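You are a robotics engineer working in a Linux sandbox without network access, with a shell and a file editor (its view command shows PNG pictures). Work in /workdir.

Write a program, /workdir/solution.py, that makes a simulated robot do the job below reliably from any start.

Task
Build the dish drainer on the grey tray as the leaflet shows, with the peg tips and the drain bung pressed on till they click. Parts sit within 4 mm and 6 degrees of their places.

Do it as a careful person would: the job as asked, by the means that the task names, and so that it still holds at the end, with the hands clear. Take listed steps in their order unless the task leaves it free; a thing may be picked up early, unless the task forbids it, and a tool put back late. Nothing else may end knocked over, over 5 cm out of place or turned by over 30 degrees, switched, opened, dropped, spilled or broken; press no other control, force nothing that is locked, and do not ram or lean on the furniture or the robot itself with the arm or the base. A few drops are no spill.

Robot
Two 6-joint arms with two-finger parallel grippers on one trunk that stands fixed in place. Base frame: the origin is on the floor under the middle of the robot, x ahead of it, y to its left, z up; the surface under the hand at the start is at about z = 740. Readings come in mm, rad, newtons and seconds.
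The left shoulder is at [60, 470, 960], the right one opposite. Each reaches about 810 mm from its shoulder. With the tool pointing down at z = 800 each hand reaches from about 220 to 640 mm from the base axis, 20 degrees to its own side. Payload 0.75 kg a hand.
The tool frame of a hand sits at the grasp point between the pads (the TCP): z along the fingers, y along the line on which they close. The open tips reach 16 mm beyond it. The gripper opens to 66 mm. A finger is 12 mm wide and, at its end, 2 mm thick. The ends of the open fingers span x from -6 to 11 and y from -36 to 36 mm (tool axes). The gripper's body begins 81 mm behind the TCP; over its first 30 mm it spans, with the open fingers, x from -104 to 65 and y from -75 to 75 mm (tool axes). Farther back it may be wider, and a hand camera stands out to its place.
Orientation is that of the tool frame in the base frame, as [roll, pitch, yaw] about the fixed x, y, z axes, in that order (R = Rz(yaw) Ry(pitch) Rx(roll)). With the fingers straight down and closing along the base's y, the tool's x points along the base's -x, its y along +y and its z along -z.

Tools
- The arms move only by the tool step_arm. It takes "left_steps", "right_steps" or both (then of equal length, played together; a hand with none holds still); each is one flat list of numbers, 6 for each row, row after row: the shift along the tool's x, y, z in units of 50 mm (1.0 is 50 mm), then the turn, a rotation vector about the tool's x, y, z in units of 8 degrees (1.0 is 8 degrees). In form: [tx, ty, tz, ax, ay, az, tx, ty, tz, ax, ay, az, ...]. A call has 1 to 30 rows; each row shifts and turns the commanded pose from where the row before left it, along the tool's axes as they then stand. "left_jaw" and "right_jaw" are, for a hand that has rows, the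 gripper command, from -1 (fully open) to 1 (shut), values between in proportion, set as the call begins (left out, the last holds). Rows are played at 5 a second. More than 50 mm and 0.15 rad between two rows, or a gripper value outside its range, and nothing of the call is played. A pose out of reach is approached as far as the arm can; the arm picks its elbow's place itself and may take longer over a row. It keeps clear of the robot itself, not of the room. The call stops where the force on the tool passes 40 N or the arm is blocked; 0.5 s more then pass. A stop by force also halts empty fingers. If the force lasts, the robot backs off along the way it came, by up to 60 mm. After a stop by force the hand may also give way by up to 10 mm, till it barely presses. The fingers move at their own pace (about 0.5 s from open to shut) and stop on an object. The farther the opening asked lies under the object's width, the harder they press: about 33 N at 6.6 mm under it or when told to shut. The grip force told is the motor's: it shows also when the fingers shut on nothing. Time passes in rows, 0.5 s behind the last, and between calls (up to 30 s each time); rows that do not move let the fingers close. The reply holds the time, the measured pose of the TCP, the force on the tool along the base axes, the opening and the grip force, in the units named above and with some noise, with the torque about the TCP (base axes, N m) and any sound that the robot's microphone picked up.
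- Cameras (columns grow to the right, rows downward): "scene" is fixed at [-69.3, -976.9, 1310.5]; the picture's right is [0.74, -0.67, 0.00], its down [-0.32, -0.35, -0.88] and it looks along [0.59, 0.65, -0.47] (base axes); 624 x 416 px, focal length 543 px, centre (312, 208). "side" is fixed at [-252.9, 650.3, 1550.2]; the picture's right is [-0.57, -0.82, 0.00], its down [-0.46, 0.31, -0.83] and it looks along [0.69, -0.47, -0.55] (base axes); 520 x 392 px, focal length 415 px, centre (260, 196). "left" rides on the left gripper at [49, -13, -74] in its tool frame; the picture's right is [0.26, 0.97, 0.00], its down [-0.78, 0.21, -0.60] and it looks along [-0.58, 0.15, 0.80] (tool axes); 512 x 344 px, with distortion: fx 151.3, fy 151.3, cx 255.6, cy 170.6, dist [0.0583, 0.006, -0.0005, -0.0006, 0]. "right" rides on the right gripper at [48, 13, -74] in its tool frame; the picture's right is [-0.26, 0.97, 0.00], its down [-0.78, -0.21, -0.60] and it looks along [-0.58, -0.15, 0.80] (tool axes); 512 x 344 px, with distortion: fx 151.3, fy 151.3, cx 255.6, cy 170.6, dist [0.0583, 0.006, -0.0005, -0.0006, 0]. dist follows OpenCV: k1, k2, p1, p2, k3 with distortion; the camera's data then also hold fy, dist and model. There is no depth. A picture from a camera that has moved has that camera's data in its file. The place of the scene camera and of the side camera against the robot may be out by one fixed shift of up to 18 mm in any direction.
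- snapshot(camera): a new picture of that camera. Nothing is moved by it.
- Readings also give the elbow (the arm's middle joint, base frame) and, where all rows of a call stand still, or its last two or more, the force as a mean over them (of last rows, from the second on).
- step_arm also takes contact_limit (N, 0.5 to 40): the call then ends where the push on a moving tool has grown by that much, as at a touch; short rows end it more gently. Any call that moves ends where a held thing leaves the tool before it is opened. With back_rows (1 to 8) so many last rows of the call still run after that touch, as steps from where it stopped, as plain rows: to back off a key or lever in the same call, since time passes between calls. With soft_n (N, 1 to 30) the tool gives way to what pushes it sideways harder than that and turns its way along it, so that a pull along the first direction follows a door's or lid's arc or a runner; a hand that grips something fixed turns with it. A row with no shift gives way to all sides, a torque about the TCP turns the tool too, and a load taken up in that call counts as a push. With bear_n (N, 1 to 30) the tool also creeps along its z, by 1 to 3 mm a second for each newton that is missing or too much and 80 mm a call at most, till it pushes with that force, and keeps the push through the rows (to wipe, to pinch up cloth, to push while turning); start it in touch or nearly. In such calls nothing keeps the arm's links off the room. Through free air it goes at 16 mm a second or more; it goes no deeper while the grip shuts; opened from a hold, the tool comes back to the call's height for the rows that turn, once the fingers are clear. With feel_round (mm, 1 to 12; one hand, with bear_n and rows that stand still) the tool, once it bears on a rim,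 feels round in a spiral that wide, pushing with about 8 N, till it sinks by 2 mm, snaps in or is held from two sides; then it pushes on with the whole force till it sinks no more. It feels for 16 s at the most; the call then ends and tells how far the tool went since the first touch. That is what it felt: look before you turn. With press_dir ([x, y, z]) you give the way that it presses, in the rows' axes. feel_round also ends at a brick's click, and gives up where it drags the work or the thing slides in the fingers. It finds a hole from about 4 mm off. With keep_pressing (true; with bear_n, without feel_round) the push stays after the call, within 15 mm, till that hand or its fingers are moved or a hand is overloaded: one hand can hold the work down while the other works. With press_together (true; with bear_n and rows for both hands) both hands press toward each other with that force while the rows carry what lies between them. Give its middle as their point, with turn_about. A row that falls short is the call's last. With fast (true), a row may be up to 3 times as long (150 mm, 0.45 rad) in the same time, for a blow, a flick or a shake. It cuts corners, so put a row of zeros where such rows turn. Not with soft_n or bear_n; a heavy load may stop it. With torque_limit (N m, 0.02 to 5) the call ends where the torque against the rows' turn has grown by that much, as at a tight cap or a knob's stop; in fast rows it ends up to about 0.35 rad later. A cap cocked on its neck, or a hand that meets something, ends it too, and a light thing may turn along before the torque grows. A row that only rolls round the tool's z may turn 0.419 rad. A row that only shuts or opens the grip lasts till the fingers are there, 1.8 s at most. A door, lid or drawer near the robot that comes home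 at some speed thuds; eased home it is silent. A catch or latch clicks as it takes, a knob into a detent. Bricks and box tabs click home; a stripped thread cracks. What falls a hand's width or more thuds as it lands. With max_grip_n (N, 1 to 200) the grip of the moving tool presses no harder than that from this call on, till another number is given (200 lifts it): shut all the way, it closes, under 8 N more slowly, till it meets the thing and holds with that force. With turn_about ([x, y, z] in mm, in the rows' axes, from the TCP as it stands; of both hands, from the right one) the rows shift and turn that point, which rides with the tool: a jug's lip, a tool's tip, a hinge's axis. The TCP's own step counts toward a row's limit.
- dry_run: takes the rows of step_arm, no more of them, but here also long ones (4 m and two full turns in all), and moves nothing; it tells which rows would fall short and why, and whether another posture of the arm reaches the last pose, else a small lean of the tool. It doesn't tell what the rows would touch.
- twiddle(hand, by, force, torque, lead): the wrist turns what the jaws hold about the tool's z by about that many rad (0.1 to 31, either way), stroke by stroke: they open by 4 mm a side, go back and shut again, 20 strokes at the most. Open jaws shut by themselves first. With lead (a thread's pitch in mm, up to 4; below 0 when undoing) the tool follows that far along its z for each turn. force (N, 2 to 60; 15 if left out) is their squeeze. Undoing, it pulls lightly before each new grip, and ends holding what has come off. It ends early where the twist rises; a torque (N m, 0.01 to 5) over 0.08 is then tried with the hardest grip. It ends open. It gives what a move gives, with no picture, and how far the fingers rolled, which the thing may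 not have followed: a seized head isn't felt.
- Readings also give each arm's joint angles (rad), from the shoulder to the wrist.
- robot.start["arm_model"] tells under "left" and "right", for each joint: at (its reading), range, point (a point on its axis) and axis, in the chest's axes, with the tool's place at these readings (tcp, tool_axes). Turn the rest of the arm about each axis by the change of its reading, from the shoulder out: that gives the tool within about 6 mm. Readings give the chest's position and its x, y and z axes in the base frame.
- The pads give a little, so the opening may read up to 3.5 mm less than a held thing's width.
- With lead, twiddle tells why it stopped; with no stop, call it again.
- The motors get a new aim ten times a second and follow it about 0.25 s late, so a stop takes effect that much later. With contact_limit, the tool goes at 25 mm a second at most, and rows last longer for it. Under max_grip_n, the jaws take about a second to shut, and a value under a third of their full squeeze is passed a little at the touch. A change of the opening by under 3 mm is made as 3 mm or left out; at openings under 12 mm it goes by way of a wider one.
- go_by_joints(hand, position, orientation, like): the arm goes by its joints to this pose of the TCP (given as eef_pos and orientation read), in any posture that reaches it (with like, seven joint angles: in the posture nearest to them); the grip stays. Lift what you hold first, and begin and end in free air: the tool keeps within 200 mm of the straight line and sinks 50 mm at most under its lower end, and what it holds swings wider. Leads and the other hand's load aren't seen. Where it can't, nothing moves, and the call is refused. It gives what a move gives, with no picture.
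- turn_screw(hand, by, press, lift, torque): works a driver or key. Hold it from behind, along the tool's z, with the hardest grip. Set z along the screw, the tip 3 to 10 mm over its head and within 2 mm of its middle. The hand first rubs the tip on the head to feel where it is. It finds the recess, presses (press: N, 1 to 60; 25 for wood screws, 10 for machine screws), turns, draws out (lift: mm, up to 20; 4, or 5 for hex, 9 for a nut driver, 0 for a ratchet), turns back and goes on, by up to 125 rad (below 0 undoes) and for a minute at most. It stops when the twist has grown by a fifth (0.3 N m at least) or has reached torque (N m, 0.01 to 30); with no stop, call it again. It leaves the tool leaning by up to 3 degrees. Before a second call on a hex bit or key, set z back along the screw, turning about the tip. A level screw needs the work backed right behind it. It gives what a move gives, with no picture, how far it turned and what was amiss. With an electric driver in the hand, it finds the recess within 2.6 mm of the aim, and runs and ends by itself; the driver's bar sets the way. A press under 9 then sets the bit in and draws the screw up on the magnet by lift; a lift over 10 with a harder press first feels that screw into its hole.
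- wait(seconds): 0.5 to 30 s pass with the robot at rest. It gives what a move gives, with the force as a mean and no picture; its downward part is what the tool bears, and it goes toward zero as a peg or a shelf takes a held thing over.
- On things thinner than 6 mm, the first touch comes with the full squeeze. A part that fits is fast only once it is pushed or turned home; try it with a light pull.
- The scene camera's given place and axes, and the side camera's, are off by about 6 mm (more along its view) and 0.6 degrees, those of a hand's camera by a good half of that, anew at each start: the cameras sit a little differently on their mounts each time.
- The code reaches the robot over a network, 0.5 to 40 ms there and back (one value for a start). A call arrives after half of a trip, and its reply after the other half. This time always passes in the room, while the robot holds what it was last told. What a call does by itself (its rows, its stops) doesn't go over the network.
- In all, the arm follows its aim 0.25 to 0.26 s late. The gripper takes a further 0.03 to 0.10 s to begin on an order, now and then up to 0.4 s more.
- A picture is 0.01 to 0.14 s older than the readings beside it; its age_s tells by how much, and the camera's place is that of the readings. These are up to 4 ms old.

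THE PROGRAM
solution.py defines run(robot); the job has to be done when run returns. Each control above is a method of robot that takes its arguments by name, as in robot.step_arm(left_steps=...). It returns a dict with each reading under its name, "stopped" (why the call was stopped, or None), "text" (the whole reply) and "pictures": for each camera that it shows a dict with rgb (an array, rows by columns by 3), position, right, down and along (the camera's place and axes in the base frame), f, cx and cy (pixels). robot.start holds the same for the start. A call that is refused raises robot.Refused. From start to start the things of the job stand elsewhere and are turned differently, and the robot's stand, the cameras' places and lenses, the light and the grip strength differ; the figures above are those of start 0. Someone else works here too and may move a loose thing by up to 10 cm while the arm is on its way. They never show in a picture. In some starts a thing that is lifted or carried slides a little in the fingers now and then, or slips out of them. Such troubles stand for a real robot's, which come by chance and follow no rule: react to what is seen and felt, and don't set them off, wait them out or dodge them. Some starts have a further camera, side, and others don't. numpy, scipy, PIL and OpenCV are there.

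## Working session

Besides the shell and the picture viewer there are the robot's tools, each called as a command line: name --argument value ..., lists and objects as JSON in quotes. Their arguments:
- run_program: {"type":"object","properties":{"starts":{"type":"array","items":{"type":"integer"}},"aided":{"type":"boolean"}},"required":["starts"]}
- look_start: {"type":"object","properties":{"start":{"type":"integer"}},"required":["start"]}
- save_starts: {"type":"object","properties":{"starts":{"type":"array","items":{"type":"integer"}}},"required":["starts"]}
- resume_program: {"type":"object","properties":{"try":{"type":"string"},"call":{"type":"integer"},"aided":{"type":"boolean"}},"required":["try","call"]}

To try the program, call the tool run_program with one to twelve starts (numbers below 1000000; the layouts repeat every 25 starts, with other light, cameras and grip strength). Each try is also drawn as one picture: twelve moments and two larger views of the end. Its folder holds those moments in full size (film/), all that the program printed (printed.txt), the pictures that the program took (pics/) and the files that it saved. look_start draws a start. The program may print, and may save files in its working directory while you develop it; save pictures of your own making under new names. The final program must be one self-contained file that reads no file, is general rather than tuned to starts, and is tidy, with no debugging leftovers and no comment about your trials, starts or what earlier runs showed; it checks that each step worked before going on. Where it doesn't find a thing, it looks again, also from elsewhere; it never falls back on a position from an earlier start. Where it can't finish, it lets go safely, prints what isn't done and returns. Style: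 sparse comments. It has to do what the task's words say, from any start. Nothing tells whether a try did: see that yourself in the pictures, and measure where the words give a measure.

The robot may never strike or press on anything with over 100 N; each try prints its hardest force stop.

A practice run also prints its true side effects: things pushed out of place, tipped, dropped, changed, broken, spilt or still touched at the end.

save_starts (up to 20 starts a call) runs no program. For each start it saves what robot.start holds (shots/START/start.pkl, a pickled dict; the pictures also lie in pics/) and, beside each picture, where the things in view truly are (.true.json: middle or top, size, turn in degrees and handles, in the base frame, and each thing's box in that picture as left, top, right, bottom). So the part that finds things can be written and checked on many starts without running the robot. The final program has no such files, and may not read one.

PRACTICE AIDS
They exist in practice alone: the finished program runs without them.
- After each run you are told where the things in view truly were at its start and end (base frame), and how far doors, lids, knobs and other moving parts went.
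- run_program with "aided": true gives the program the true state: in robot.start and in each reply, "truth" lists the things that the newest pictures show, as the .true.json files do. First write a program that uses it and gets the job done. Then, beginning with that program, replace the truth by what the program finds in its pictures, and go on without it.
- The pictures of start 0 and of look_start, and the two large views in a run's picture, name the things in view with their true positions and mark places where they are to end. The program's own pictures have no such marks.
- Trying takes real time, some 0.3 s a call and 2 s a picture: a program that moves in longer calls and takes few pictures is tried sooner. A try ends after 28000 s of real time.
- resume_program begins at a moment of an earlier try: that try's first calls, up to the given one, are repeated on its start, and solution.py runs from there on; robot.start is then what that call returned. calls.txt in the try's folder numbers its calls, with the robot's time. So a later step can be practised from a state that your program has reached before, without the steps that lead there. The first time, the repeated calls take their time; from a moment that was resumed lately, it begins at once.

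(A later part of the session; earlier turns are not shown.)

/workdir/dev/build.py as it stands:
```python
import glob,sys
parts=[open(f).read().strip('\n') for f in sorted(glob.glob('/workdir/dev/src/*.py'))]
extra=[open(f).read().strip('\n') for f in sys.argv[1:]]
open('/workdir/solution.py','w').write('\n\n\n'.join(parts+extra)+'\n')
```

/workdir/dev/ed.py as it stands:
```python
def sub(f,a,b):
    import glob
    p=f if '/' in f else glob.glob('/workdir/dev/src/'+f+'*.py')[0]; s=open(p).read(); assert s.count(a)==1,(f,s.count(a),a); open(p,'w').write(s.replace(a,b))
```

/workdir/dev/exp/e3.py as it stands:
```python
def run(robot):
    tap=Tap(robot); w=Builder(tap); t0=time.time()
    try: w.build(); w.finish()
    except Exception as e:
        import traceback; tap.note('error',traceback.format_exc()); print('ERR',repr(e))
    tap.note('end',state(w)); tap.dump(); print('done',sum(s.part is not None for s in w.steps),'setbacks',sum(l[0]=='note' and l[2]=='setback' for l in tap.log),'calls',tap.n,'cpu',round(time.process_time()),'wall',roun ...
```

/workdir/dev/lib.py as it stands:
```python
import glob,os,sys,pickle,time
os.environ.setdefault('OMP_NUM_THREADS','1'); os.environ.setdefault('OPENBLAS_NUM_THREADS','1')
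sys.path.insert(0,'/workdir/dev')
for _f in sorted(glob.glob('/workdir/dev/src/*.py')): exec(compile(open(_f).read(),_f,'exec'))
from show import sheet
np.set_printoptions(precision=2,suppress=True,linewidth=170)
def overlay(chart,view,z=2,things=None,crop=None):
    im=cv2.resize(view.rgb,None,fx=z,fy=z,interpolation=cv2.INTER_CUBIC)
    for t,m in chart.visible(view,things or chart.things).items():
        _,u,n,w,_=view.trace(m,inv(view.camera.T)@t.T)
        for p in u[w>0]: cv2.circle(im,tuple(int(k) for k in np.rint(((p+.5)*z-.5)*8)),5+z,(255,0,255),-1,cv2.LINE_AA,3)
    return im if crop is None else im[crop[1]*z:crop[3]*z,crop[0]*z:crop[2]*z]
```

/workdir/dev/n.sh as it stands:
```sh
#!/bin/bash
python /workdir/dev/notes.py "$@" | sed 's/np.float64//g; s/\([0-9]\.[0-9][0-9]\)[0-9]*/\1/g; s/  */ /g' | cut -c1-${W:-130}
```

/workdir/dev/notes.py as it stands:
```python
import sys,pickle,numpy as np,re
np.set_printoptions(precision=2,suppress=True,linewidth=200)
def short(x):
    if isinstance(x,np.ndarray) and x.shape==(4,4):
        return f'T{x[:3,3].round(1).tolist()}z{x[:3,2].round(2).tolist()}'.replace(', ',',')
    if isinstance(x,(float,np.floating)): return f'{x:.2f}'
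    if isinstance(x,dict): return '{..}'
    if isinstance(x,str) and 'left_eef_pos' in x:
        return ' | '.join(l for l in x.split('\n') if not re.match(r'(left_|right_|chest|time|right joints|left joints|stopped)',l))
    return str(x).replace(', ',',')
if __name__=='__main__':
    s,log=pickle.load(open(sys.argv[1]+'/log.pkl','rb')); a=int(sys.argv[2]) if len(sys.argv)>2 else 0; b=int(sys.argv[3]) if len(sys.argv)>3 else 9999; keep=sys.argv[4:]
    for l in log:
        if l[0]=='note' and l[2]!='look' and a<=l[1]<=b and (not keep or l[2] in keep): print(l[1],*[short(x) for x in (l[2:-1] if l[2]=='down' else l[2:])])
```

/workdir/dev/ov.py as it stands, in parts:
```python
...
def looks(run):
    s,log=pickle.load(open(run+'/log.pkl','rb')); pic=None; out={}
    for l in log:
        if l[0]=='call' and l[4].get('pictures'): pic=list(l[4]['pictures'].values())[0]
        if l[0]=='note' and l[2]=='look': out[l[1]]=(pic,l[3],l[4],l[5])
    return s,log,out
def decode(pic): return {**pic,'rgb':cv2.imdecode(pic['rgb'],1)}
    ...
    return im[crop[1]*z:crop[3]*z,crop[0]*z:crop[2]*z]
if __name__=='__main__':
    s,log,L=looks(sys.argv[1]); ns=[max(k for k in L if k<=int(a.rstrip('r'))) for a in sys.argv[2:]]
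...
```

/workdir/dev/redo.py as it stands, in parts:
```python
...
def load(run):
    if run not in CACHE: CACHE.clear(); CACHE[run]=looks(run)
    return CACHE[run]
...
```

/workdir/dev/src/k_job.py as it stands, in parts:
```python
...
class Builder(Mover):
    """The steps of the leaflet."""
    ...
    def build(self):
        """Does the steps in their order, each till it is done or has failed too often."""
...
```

```bash
cd /workdir; sleep 20; cat /tmp/f0.txt | tail -1; python dev/build.py dev/exp/log.py dev/exp/e3.py; (nohup python dev/fake.py 1 2 3 4 5 6 7 8 9 11 12 > /tmp/f0.txt 2>&1 &) ; (nohup python dev/fake.py 14 15 16 17 18 19 20 22 23 24 > /tmp/f1.txt 2>&1 &)
```

```text
10 hr:R0 hr:R>10 hr:L>4 hr:R1 pr:R0 h:R4 h:R4 h:R5 h:L>7 h:R2 h:L>7 h:R2 h:L>7 h:R2 p:R0 p:R1 p:R2 t:R2 t:R4 t:R5 b:R4 c:R1 s:R0 pending 0 calls 451 rows 1968 32s
```

run_program --starts '[27,28,29,30,32,33,35,38,42,43,44,49]'

```text
start 27: the simulator could not run this start; take another

start 28: the program ran to its end; ended at 2119 s after 786 calls; force stops 0; side effects: none; picture: runs/011_start28/film.png
truly, at the start (base frame, mm): drainer tray middle [470.0, -260.0, 761.0], turned -90.0 degrees; hoop rail middle [470.0, -465.0, 761.0], turned 0.0 degrees; hoop rail middle [470.0, -521.0, 761.0], turned 0.0 degrees; peg rail middle [507.0, -582.0, 762.0], turned -8.0 degrees; plate hoop middle [556.0, 135.0, 800.0], turned -90.0 degrees; plate hoop middle [556.0, 101.0, 800.0], turned -90.0 degrees; plate hoop middle [556.0, 67.0, 800.0], turned -90.0 degrees; plate hoop middle [556.0, 33.0, 800.0], turned -90.0 degrees; plate hoop middle [556.0, -1.0, 800.0], turned -90.0 degrees; plate hoop middle [556.0, -35.0, 800.0], turned -90.0 degrees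; glass peg middle [430.0, 115.0, 813.0], turned -90.0 degrees; glass peg middle [430.0, 50.0, 813.0], turned -90.0 degrees; glass peg middle [430.0, -15.0, 813.0], turned -90.0 degrees; cutlery cup middle [604.0, -665.0, 786.0], turned -123.0 degrees; lift out strainer middle [369.0, -673.0, 795.0], turned -138.0 degrees; peg tip middle [290.0, -125.0, 749.0], turned -84.0 degrees
truly, at the end (base frame, mm): drainer tray middle [469.0, -260.0, 761.0], turned -90.0 degrees; hoop rail middle [489.0, -225.0, 766.0], turned 90.0 degrees; hoop rail middle [393.0, -223.0, 766.0], turned -90.0 degrees; peg rail middle [549.0, -261.0, 767.0], turned 90.0 degrees; plate hoop middle [440.0, -309.0, 801.0], turned 89.0 degrees; plate hoop middle [440.0, -275.0, 801.0], turned 89.0 degrees; plate hoop middle [440.0, -241.0, 801.0], turned 89.0 degrees; plate hoop middle [440.0, -209.0, 801.0], turned -91.0 degrees; plate hoop middle [441.0, -172.0, 801.0], turned -91.0 degrees; plate hoop middle [441.0, -141.0, 801.0], turned -91.0 degrees; glass peg middle [548.0, -347.0, 814.0], turned -78.0 degrees; glass peg middle [549.0, -261.0, 814.0], turned -74.0 degrees; glass peg middle [549.0, -176.0, 814.0], turned -104.0 degrees; cutlery cup middle [604.0, -665.0, 786.0], turned -123.0 degrees; lift out strainer middle [369.0, -673.0, 795.0], turned -138.0 degrees; peg tip middle [548.0, -118.0, 764.0], turned -108.0 degrees
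done 14 setbacks 15 calls 786 cpu 895 wall 3899

start 29: the simulator could not run this start; take another

start 30: the simulator could not run this start; take another

start 32: the simulator could not run this start; take another

start 33: the simulator could not run this start; take another

start 35: the simulator could not run this start; take another

start 38: the simulator could not run this start; take another

start 42: the simulator could not run this start; take another

start 43: the simulator could not run this start; take another

start 44: the simulator could not run this start; take another

start 49: the simulator could not run this start; take another
```

```bash
cd /workdir; ls runs | tail -15; ls runs/011_start28 | head; ls runs/011_start28/pics | wc -l; du -sh runs/011_start28; cat /tmp/f0.txt /tmp/f1.txt | cut -c1-250; df -h /workdir | tail -1
```

```text
010_start4
010_start6
010_start8
011_start27
011_start28
011_start29
011_start30
011_start32
011_start33
011_start35
011_start38
011_start42
011_start43
011_start44
011_start49
calls.txt
film
film.png
log.pkl
pics
printed.txt
solution.py
514
132M	runs/011_start28
1 hr:R0 hr:R0 pr:R1 h:R4 h:L>6 h:R2 h:L>6 h:R2 h:L>6 h:R2 h:L>6 h:R2 h:L6 p:R1 p:R3 p:L2 t:R5 t:L_7 t:L_8 t:R3 t:R4 b:R6 c:R0 s:R0 pending 0 calls 478 rows 2086 41s
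2 hr:R0 hr:R0 pr:R0 h:R4 h:R4 h:R5 h:L>7 h:R2 h:L>7 h:R2 h:L>7 h:R2 p:R0 p:R1 p:R2 t:R2 t:R4 t:R5 b:R4 c:R0 s:R0 pending 0 calls 431 rows 1795 53s
3 hr:R0 hr:R0 pr:R0 h:R4 h:R4 h:R5 h:L>7 h:R2 h:L>7 h:R2 h:L>7 h:R2 p:R0 p:R1 p:R2 t:R3 t:R4 t:R5 b:R4 c:R0 s:R0 pending 0 calls 428 rows 1745 168s
4 hr:R0 hr:R0 pr:R1 h:L4 h:R6 h:L>6 h:R2 h:L>6 h:R2 h:L>6 h:R2 h:L>7 h:R2 p:R1 p:R2 p:R4 t:R4 t:L_7 t:L_9 t:R3 t:R4 b:R4 c:R0 s:R0 pending 0 calls 480 rows 2193 868s
5 hr:R0 hr:R0 pr:R0 h:R4 h:R4 h:R5 h:L>7 h:R2 h:L>7 h:R2 h:L>7 h:R2 p:R0 p:R1 p:R2 t:R4 t:R3 t:R5 b:R4 c:R0 s:R0 pending 0 calls 427 rows 1713 65s
6 hr:R3 hr:R1 pr:R0 h:L4 h:L3 h:L3 h:L3 h:L2 h:L2 p:R2 p:R5 p:L3 t:L_8 t:L_10 t:L_10 t:R4 t:R5 t:R5 b:R5 c:R0 s:R1 pending 0 calls 455 rows 1982 72s
7 hr:R0 hr:R0 pr:R0 h:R4 h:R4 h:R5 h:L>7 h:R2 h:L>7 h:R2 h:L>7 h:R2 p:R0 p:R1 p:R2 t:R2 t:R4 t:R5 b:R4 c:R1 s:R0 pending 0 calls 428 rows 1743 47s
8 hr:R1 hr:R0 pr:R1 h:L3 h:L4 h:L5 h:L>6 h:R2 h:L>6 h:R2 h:L>7 h:R2 p:R2 p:R3 p:L>6 p:R1 t:R3 t:R6 t:L_7 t:R4 b:R4 c:R0 s:R0 pending 0 calls 458 rows 1982 59s
9 hr:R0 hr:R0 pr:R1 h:L4 h:R6 h:L>6 h:R2 h:L>6 h:R2 h:L>7 h:R2 h:L>7 h:R2 p:R1 p:R2 p:R4 t:R4 t:R5 t:L_7 t:R3 b:R4 c:R0 s:R0 pending 0 calls 464 rows 2140 78s
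11 hr:R4 hr:R1 pr:R0 h:L>7 h:R2 h:L>7 h:R2 h:L>7 h:R2 h:L>6 h:R2 h:L>6 h:R2 h:L5 p:L>6 p:R1 p:L>6 p:R1 p:L>6 p:R1 t:R3 t:L_8 t:L_9 t:R4 t:R4 b:R4 c:R0 s:R0 pending 0 calls 514 rows 2384 45s
12 hr:R0 hr:R0 pr:R0 h:R2 h:R3 h:R4 h:R4 h:R5 h:L>7 h:R1 p:R0 p:R1 p:R1 t:R2 t:R3 t:R5 b:R4 c:R0 s:R1 pending 0 calls 407 rows 1544 28s
14 hr:R0 hr:R0 pr:R0 h:R3 h:R4 h:R4 h:R5 h:L>7 h:R2 h:L>7 h:R2 p:R0 p:R1 p:R2 t:R2 t:R3 t:R5 b:R4 c:R0 s:R0 pending 0 calls 416 rows 1585 25s
15 hr:R0 hr:R0 pr:R0 h:R2 h:R3 h:R3 h:R4 h:R5 h:R7 p:R0 p:R0 p:R1 t:R2 t:R3 t:R4 b:R4 c:R0 s:R0 pending 0 calls 393 rows 1396 29s
16 hr:R0 hr:R0 pr:R0 h:R2 h:R3 h:R4 h:R4 h:R5 h:L>7 h:R1 p:R0 p:R1 p:R2 t:R2 t:R3 t:R5 b:R5 c:R1 s:R0 pending 0 calls 404 rows 1547 46s
17 hr:R0 hr:R0 pr:R0 h:R4 h:R4 h:R5 h:L>7 h:R2 h:L>7 h:R2 h:L>7 h:R2 p:R0 p:R1 p:R2 t:R4 t:L_14 t:R5 t:R7 b:R4 c:R2 s:R0 pending 0 calls 453 rows 1940 955s
18 hr:R0 hr:R0 pr:R0 h:R3 h:R4 h:R5 h:L>7 h:R2 h:L>7 h:R2 h:L>7 h:R3 p:R0 p:R1 p:R2 t:R4 t:R6 t:R5 b:R4 c:R0 s:R0 pending 0 calls 429 rows 1795 107s
19 hr:R1 hr:R0 pr:R4 h:L5 h:L4 h:L4 h:L3 h:L3 h:L3 p:L1 p:L1 p:L0 t:L5 t:L3 t:L3 [no bung can be brought there] [no bung can be brought there] [no bung can be brought there] [no bung can be brought there] pending 3 calls 336 rows 1403 43s
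20 hr:R1 hr:R0 pr:R0 h:R4 h:R5 h:L>7 h:R2 h:L>7 h:R2 h:L>6 h:R2 h:L>6 h:R2 p:R0 p:R1 p:R2 t:R4 t:R3 t:R5 b:R4 c:R0 s:R0 pending 0 calls 439 rows 1909 67s
22 hr:R1 hr:R0 pr:R0 h:R4 h:R5 h:L>7 h:R2 h:L>7 h:R2 h:L>6 h:R2 h:L>6 h:R2 p:R0 p:R1 p:R2 t:R2 t:R4 t:R5 b:R4 c:R0 s:R0 pending 0 calls 438 rows 1898 54s
23 hr:R2 hr:R3 pr:R0 h:L>7 h:R2 h:L>7 h:R2 h:L>7 h:R2 h:L>7 h:R2 h:L>7 h:R2 h:L>7 h:R2 p:L2 p:L>6 p:R1 p:L>6 p:R1 t:R3 t:L_8 t:L_10 t:R4 t:R5 b:R_18 b:L12 c:R2 s:R1 pending 0 calls 543 rows 2742 90s
24 hr:R>11 hr:L>4 hr:R0 hr:R0 pr:R0 h:R3 h:R4 h:R5 h:L>7 h:R2 h:L>7 h:R2 h:L>7 h:R2 p:R0 p:R1 p:R2 t:R2 t:R3 t:R5 b:R4 c:R0 s:R0 pending 0 calls 451 rows 1938 61s
/dev/vda        252G  3.9G   78G   5% /
```

```bash
cd /workdir; dev/n.sh runs/011_start28 0 9999 setback released rechecked error find surveyed inspected | cut -c1-110
```

```text
39 find tray 15 0.64 T[475.4,-266.1,746.8]z[0.0,0.0,1.0] 16
43 find tray 15 0.54 T[476.6,-267.6,747.2]z[-0.0,0.02,1.0] 2
43 find tray 15 0.66 T[475.6,-265.5,747.1]z[-0.0,0.02,1.0] 18
47 find tray 15 0.51 T[476.6,-267.4,747.4]z[0.0,0.02,1.0] 2
47 find tray 15 0.57 T[475.5,-265.6,747.6]z[-0.01,0.01,1.0] 20
51 find tray 15 0.66 T[475.1,-265.6,749.6]z[-0.01,0.01,1.0] 2
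57 find tray 15 0.73 T[474.8,-265.5,750.7]z[-0.01,0.01,1.0] 3
61 find tray 15 0.76 T[474.7,-265.2,751.3]z[-0.01,0.02,1.0] 2
61 find cup 16 0.96 T[604.6,-668.5,826.4]z[0.02,-0.02,-1.0] 16
61 find strainer 17 0.82 T[370.6,-675.6,753.8]z[-0.0,0.01,1.0] 16
65 find strainer 17 0.88 T[370.0,-675.7,754.2]z[-0.0,0.0,1.0] 2
65 find peg rail 18 0.78 T[508.7,-586.6,752.9]z[0.0,0.0,1.0] 16
69 find peg rail 18 0.95 T[509.1,-585.7,752.6]z[-0.01,-0.01,1.0] 2
69 find hoop rail 19 0.98 T[472.6,-469.7,753.0]z[-0.0,0.0,1.0] 16
69 find hoop rail 20 0.94 T[472.1,-525.3,753.5]z[0.0,0.0,1.0] 16
69 find tip 21 1.02 T[335.4,50.6,752.8]z[-0.0,0.0,1.0] 16
73 find tip 21 1.02 T[334.8,50.7,753.0]z[-0.0,0.0,1.0] 2
73 find tip 22 0.91 T[312.8,-46.0,752.9]z[-0.0,0.0,1.0] 16
78 find tip 22 0.79 T[312.6,-45.2,754.7]z[-0.02,-0.01,1.0] 2
78 find tip 23 0.76 T[294.2,-127.7,743.1]z[0.02,-0.02,1.0] 16
82 find tip 23 0.74 T[294.3,-126.8,745.7]z[-0.02,-0.02,1.0] 2
82 find bung 24 0.82 T[275.2,-684.8,758.3]z[-0.44,0.74,-0.51] 16
87 find bung 24 0.78 T[275.6,-684.2,758.5]z[-0.43,0.75,-0.51] 2
87 surveyed
89 setback the strainer is not where it was
97 find strainer 17 0.93 T[370.2,-675.4,755.3]z[-0.01,0.0,1.0] 3
125 released hoop rail [ 0.26 -0.11 0.03] 0.91 131.26 False
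153 released hoop rail [-0.07 0.08 0.08] 0.91 130.19 False
157 setback the peg rail is not where it was
165 find peg rail 18 0.94 T[497.0,-499.3,753.0]z[-0.0,-0.0,1.0] 3
167 setback the strainer is not where it was
175 find strainer 17 0.91 T[369.9,-675.3,755.2]z[-0.01,0.0,1.0] 3
207 released peg rail [ 0.29 -0.25 -0.08] 0.87 101.67 False
239 released hoop [ 0.1 -0.02 0.01] 0.52 95.90 False
243 rechecked hoop [-0.06 0.04 0.03] 0.55 2
271 released hoop [-0.06 0.04 -0.03] 0.92 101.94 False
299 released hoop [-0.03 -0.07 -0. ] 0.62 102.53 False
345 released hoop [ 0.06 0.09 -0.02] 0.73 72.45 False
352 find holder 5 1.03 T[560.1,45.6,753.0]z[-0.0,-0.0,1.0] 3
397 released hoop [0.06 0. 0.01] 0.83 75.53 False
407 setback the hoop slipped out
415 find hoop 11 0.55 T[563.0,127.0,772.4]z[-0.1,0.05,0.99] 3
419 find hoop 11 1.10 T[560.4,132.0,757.1]z[0.0,-0.09,1.0] 2
466 released hoop [-0.05 -0.2 0. ] 0.88 75.99 False
502 released peg [ 0.04 -0.03 -0.01] 0.76 72.85 False
539 released peg [ 0.03 -0.01 0.02] 0.72 75.21 False
571 released peg [-0.12 0. 0.03] 0.72 69.27 False
587 setback the tip slipped out
595 find tip 23 0.95 T[553.1,-120.4,771.6]z[0.02,-0.0,-1.0] 3
599 find tip 23 0.88 T[553.6,-121.3,773.1]z[0.02,-0.01,-1.0] 2
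629 released tip [-0.02 0.07 -0.03] 0.85 62.69 True
661 released tip [-0.01 -0.19 -0.39] 0.81 61.66 True
661 setback no tip can be brought there
669 find tip 23 0.91 T[552.5,-121.6,775.6]z[0.03,-0.01,-1.0] 3
673 find tip 23 0.95 T[552.4,-121.6,775.5]z[0.03,-0.01,-1.0] 2
673 setback no tip can be brought there
681 find tip 23 0.91 T[552.3,-121.6,775.4]z[0.03,-0.01,-1.0] 3
685 find tip 23 0.91 T[552.0,-121.6,775.6]z[0.03,-0.0,-1.0] 2
685 setback no tip can be brought there
693 find tip 23 0.92 T[552.1,-121.6,775.6]z[0.03,-0.0,-1.0] 3
697 find tip 23 0.94 T[552.0,-121.5,775.5]z[0.03,-0.0,-1.0] 2
697 setback no tip can be brought there
705 find tip 23 0.94 T[552.1,-121.6,775.6]z[0.03,-0.0,-1.0] 3
709 find tip 23 0.91 T[552.1,-121.5,775.2]z[0.03,-0.01,-1.0] 2
709 setback no tip can be brought there
717 find tip 23 0.93 T[552.0,-121.6,775.4]z[0.03,-0.01,-1.0] 3
721 find tip 23 0.94 T[552.3,-121.7,775.3]z[0.03,-0.01,-1.0] 2
721 setback no tip can be brought there
729 find tip 23 0.91 T[552.5,-121.5,775.3]z[0.03,-0.02,-1.0] 3
733 find tip 23 0.90 T[552.3,-121.7,775.1]z[0.04,0.02,-1.0] 2
733 setback no tip can be brought there
741 find tip 23 0.92 T[552.2,-121.7,775.2]z[0.04,0.02,-1.0] 3
745 find tip 23 0.94 T[552.4,-121.7,775.2]z[0.02,-0.03,-1.0] 2
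745 setback no tip can be brought there
753 find tip 23 0.91 T[552.1,-121.6,775.4]z[0.02,-0.03,-1.0] 3
757 find tip 23 0.92 T[552.2,-121.7,775.2]z[0.02,-0.03,-1.0] 2
757 setback no tip can be brought there
765 find tip 23 0.90 T[552.6,-121.7,774.9]z[0.02,-0.02,-1.0] 3
769 find tip 23 0.91 T[552.2,-121.7,775.6]z[0.01,0.01,-1.0] 2
769 setback no tip can be brought there
777 find tip 23 0.90 T[552.5,-121.6,775.0]z[0.02,-0.03,-1.0] 3
781 find tip 23 0.92 T[552.0,-121.7,775.3]z[0.02,-0.03,-1.0] 2
```

```bash
cd /workdir; for d in runs/011_start*; do echo "$d: $(ls $d | tr '\n' ' ') pics=$(ls $d/pics 2>/dev/null | wc -l) last=$(ls -l --time-style=+%H:%M:%S $d/pics 2>/dev/null | tail -1 | awk '{print $6,$7}') dir=$(stat -c %y $d | cut -c12-19)"; done; tail -3 runs/011_start27/*.txt 2>/dev/null; free -m; nproc; cat /sys/fs/cgroup/memory.events /sys/fs/cgroup/memory.peak 2>/dev/null; dmesg 2>/dev/null | tail -15; ps aux --sort=-rss | head -8 | cut -c1-200
```

```text
runs/011_start27: pics printed.txt solution.py  pics=46 last=00:00:00 047_right.png dir=15:49:03
runs/011_start28: calls.txt film film.png log.pkl pics printed.txt solution.py  pics=514 last=00:00:00 832_right.png dir=16:56:35
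runs/011_start29: pics printed.txt solution.py  pics=50 last=00:00:00 053_right.png dir=15:49:39
runs/011_start30: pics printed.txt solution.py  pics=46 last=00:00:00 048_right.png dir=15:49:38
runs/011_start32: pics printed.txt solution.py  pics=46 last=00:00:00 048_right.png dir=15:49:04
runs/011_start33: pics printed.txt solution.py  pics=46 last=00:00:00 047_right.png dir=15:48:27
runs/011_start35: pics printed.txt solution.py  pics=46 last=00:00:00 047_right.png dir=15:49:03
runs/011_start38: pics printed.txt solution.py  pics=46 last=00:00:00 047_right.png dir=15:49:37
runs/011_start42: pics printed.txt solution.py  pics=58 last=00:00:00 063_right.png dir=15:48:27
runs/011_start43: pics printed.txt solution.py  pics=50 last=00:00:00 053_right.png dir=15:48:26
runs/011_start44: pics printed.txt solution.py  pics=46 last=00:00:00 047_right.png dir=15:49:02
runs/011_start49: pics printed.txt solution.py  pics=58 last=00:00:00 062_right.png dir=15:48:26
               total        used        free      shared  buff/cache   available
Mem:            3984         343        3602          13         261        3641
Swap:              0           0           0
2
USER       PID %CPU %MEM    VSZ   RSS TTY      STAT START   TIME COMMAND
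root         1  0.3  0.2  63020 11892 ?        S<Ll 11:37   0:59 /process_api --firecracker-init --addr 0.0.0.0:2024 --max-ws-buffer-size 32768 --block-local-connections --log-vsock-port 5002 --contro
agent    23727  0.0  0.1   7112  4200 ?        R    16:57   0:00 ps aux --sort=-rss
agent      441  0.0  0.0   6136  3608 ?        Ss   11:37   0:00 bash /dev/fd/3
agent    23562  0.0  0.0   6136  3420 ?        S    16:57   0:00 bash /dev/fd/3
agent    23729  0.0  0.0   7696  3336 ?        S    16:57   0:00 cut -c1-200
agent    23728  0.0  0.0   7696  3292 ?        S    16:57   0:00 head -8
```

```bash
cd /workdir; cat > dev/rp.py <<'EOF'
"""Replay(run,limit): serves the logged replies in order."""
from ov import *
class End(BaseException): pass
class Refused(Exception): pass
class Replay:
    Refused=Refused
    def __init__(s,run,limit=1e9):
        s.start,log=pickle.load(open(run+'/log.pkl','rb')); s.calls=[l for l in log if l[0] in('call','refused')]; s.n=0; s.limit=limit; s.run=run
    def __getattr__(s,name):
        def f(**k):
            if s.n>=min(s.limit,len(s.calls)) or s.calls[s.n][2]!=name: raise End(s.n)
            l=s.calls[s.n]; s.n+=1
            if l[0]=='refused': raise Refused(l[4])
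            r=dict(l[4])
            if r.get('pictures'): r['pictures']={n:decode(p) for n,p in r['pictures'].items()}
            return r
        return f
if __name__=='__main__':
    import cProfile,pstats,resource
    r=Replay(sys.argv[1],int(sys.argv[2])); w=Builder(r); pr=cProfile.Profile(); pr.enable()
    w.trace=lambda *a: a[0] in('surveyed','released') and print(a[0],r.n,round(time.process_time()),resource.getrusage(0).ru_maxrss//1000,'MB')
    try: w.build()
    except End as e: print('end',e)
    pr.disable(); print(resource.getrusage(0).ru_maxrss//1000,'MB',time.process_time())
    import io; b=io.StringIO(); pstats.Stats(pr,stream=b).sort_stats('cumtime').print_stats(42); print('\n'.join(l.replace('/workdir/dev/src/','')[:110] for l in b.getvalue().split('\n')[6:] if l))
EOF
cd /workdir; timeout 570 python dev/rp.py runs/011_start28 210
```

```text
surveyed 87 267 801 MB
released 125 304 801 MB
released 153 318 801 MB
released 207 359 801 MB
end 210
801 MB 360.640240972
        1    0.011    0.011  357.572  357.572 k_job.py:343(build)
       14    0.008    0.001  265.270   18.948 j_moves.py:150(search_in)
        1    0.004    0.004  263.995  263.995 j_moves.py:177(survey)
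       26    0.008    0.000  258.511    9.943 h_world.py:159(find)
      424    0.012    0.000  153.252    0.361 h_world.py:163(weigh)
      424    0.076    0.000  153.029    0.361 h_world.py:106(judge)
     1557   14.211    0.009  139.006    0.089 c_vision.py:299(fit)
    39930    7.947    0.000  102.064    0.003 c_vision.py:102(trace)
      323    1.011    0.003   96.818    0.300 c_vision.py:261(search)
       10    0.006    0.001   71.331    7.133 j_moves.py:141(confirm)
       82    0.020    0.000   63.934    0.780 c_vision.py:225(register)
       27    0.546    0.020   61.890    2.292 h_world.py:144(postures)
    23296    0.141    0.000   59.946    0.003 h_world.py:151(<genexpr>)
    16562    5.276    0.000   59.804    0.004 c_vision.py:141(votes)
    40011   19.335    0.000   55.636    0.001 c_vision.py:6(outline)
        4    0.000    0.000   50.494   12.623 j_moves.py:159(locate)
       62    0.010    0.000   50.455    0.814 j_moves.py:88(look)
        7    0.000    0.000   50.161    7.166 k_job.py:281(attempt)
    18045   10.367    0.001   49.172    0.003 c_vision.py:130(response)
       26    0.031    0.001   43.287    1.665 h_world.py:118(guesses)
        8    0.000    0.000   43.270    5.409 k_job.py:308(recover)
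       81   13.438    0.166   43.157    0.533 e_find.py:72(seek)
   981204   40.772    0.000   40.772    0.000 {method 'reduce' of 'numpy.ufunc' objects}
     7226    0.673    0.000   38.297    0.005 c_vision.py:213(shift)
       32    0.003    0.000   35.411    1.107 j_moves.py:71(refit)
        6    0.005    0.001   33.222    5.537 h_world.py:77(calibrate)
   164986    1.532    0.000   32.600    0.000 c_vision.py:181(correct)
   545117    6.738    0.000   30.829    0.000 a_math.py:32(pose)
       21    0.002    0.000   30.449    1.450 k_job.py:160(watch)
     6429    3.698    0.001   26.066    0.004 e_find.py:63(response)
    24948    8.172    0.000   25.607    0.001 c_vision.py:53(edge_strength)
     3435    0.736    0.000   25.581    0.007 c_vision.py:245(visible)
   227044    7.535    0.000   25.131    0.000 a_math.py:24(unit)
   134831   17.896    0.000   25.066    0.000 c_vision.py:88(project)
        2    0.000    0.000   24.621   12.310 j_moves.py:188(views)
        3    0.000    0.000   24.223    8.074 k_job.py:252(fit_in)
    23513   10.059    0.000   23.614    0.001 c_vision.py:20(hidden)
        7    0.001    0.000   22.214    3.173 k_job.py:197(fetch)
   165095    1.946    0.000   20.619    0.000 a_math.py:49(spin)
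        3    0.000    0.000   19.994    6.665 k_job.py:73(lower)
```

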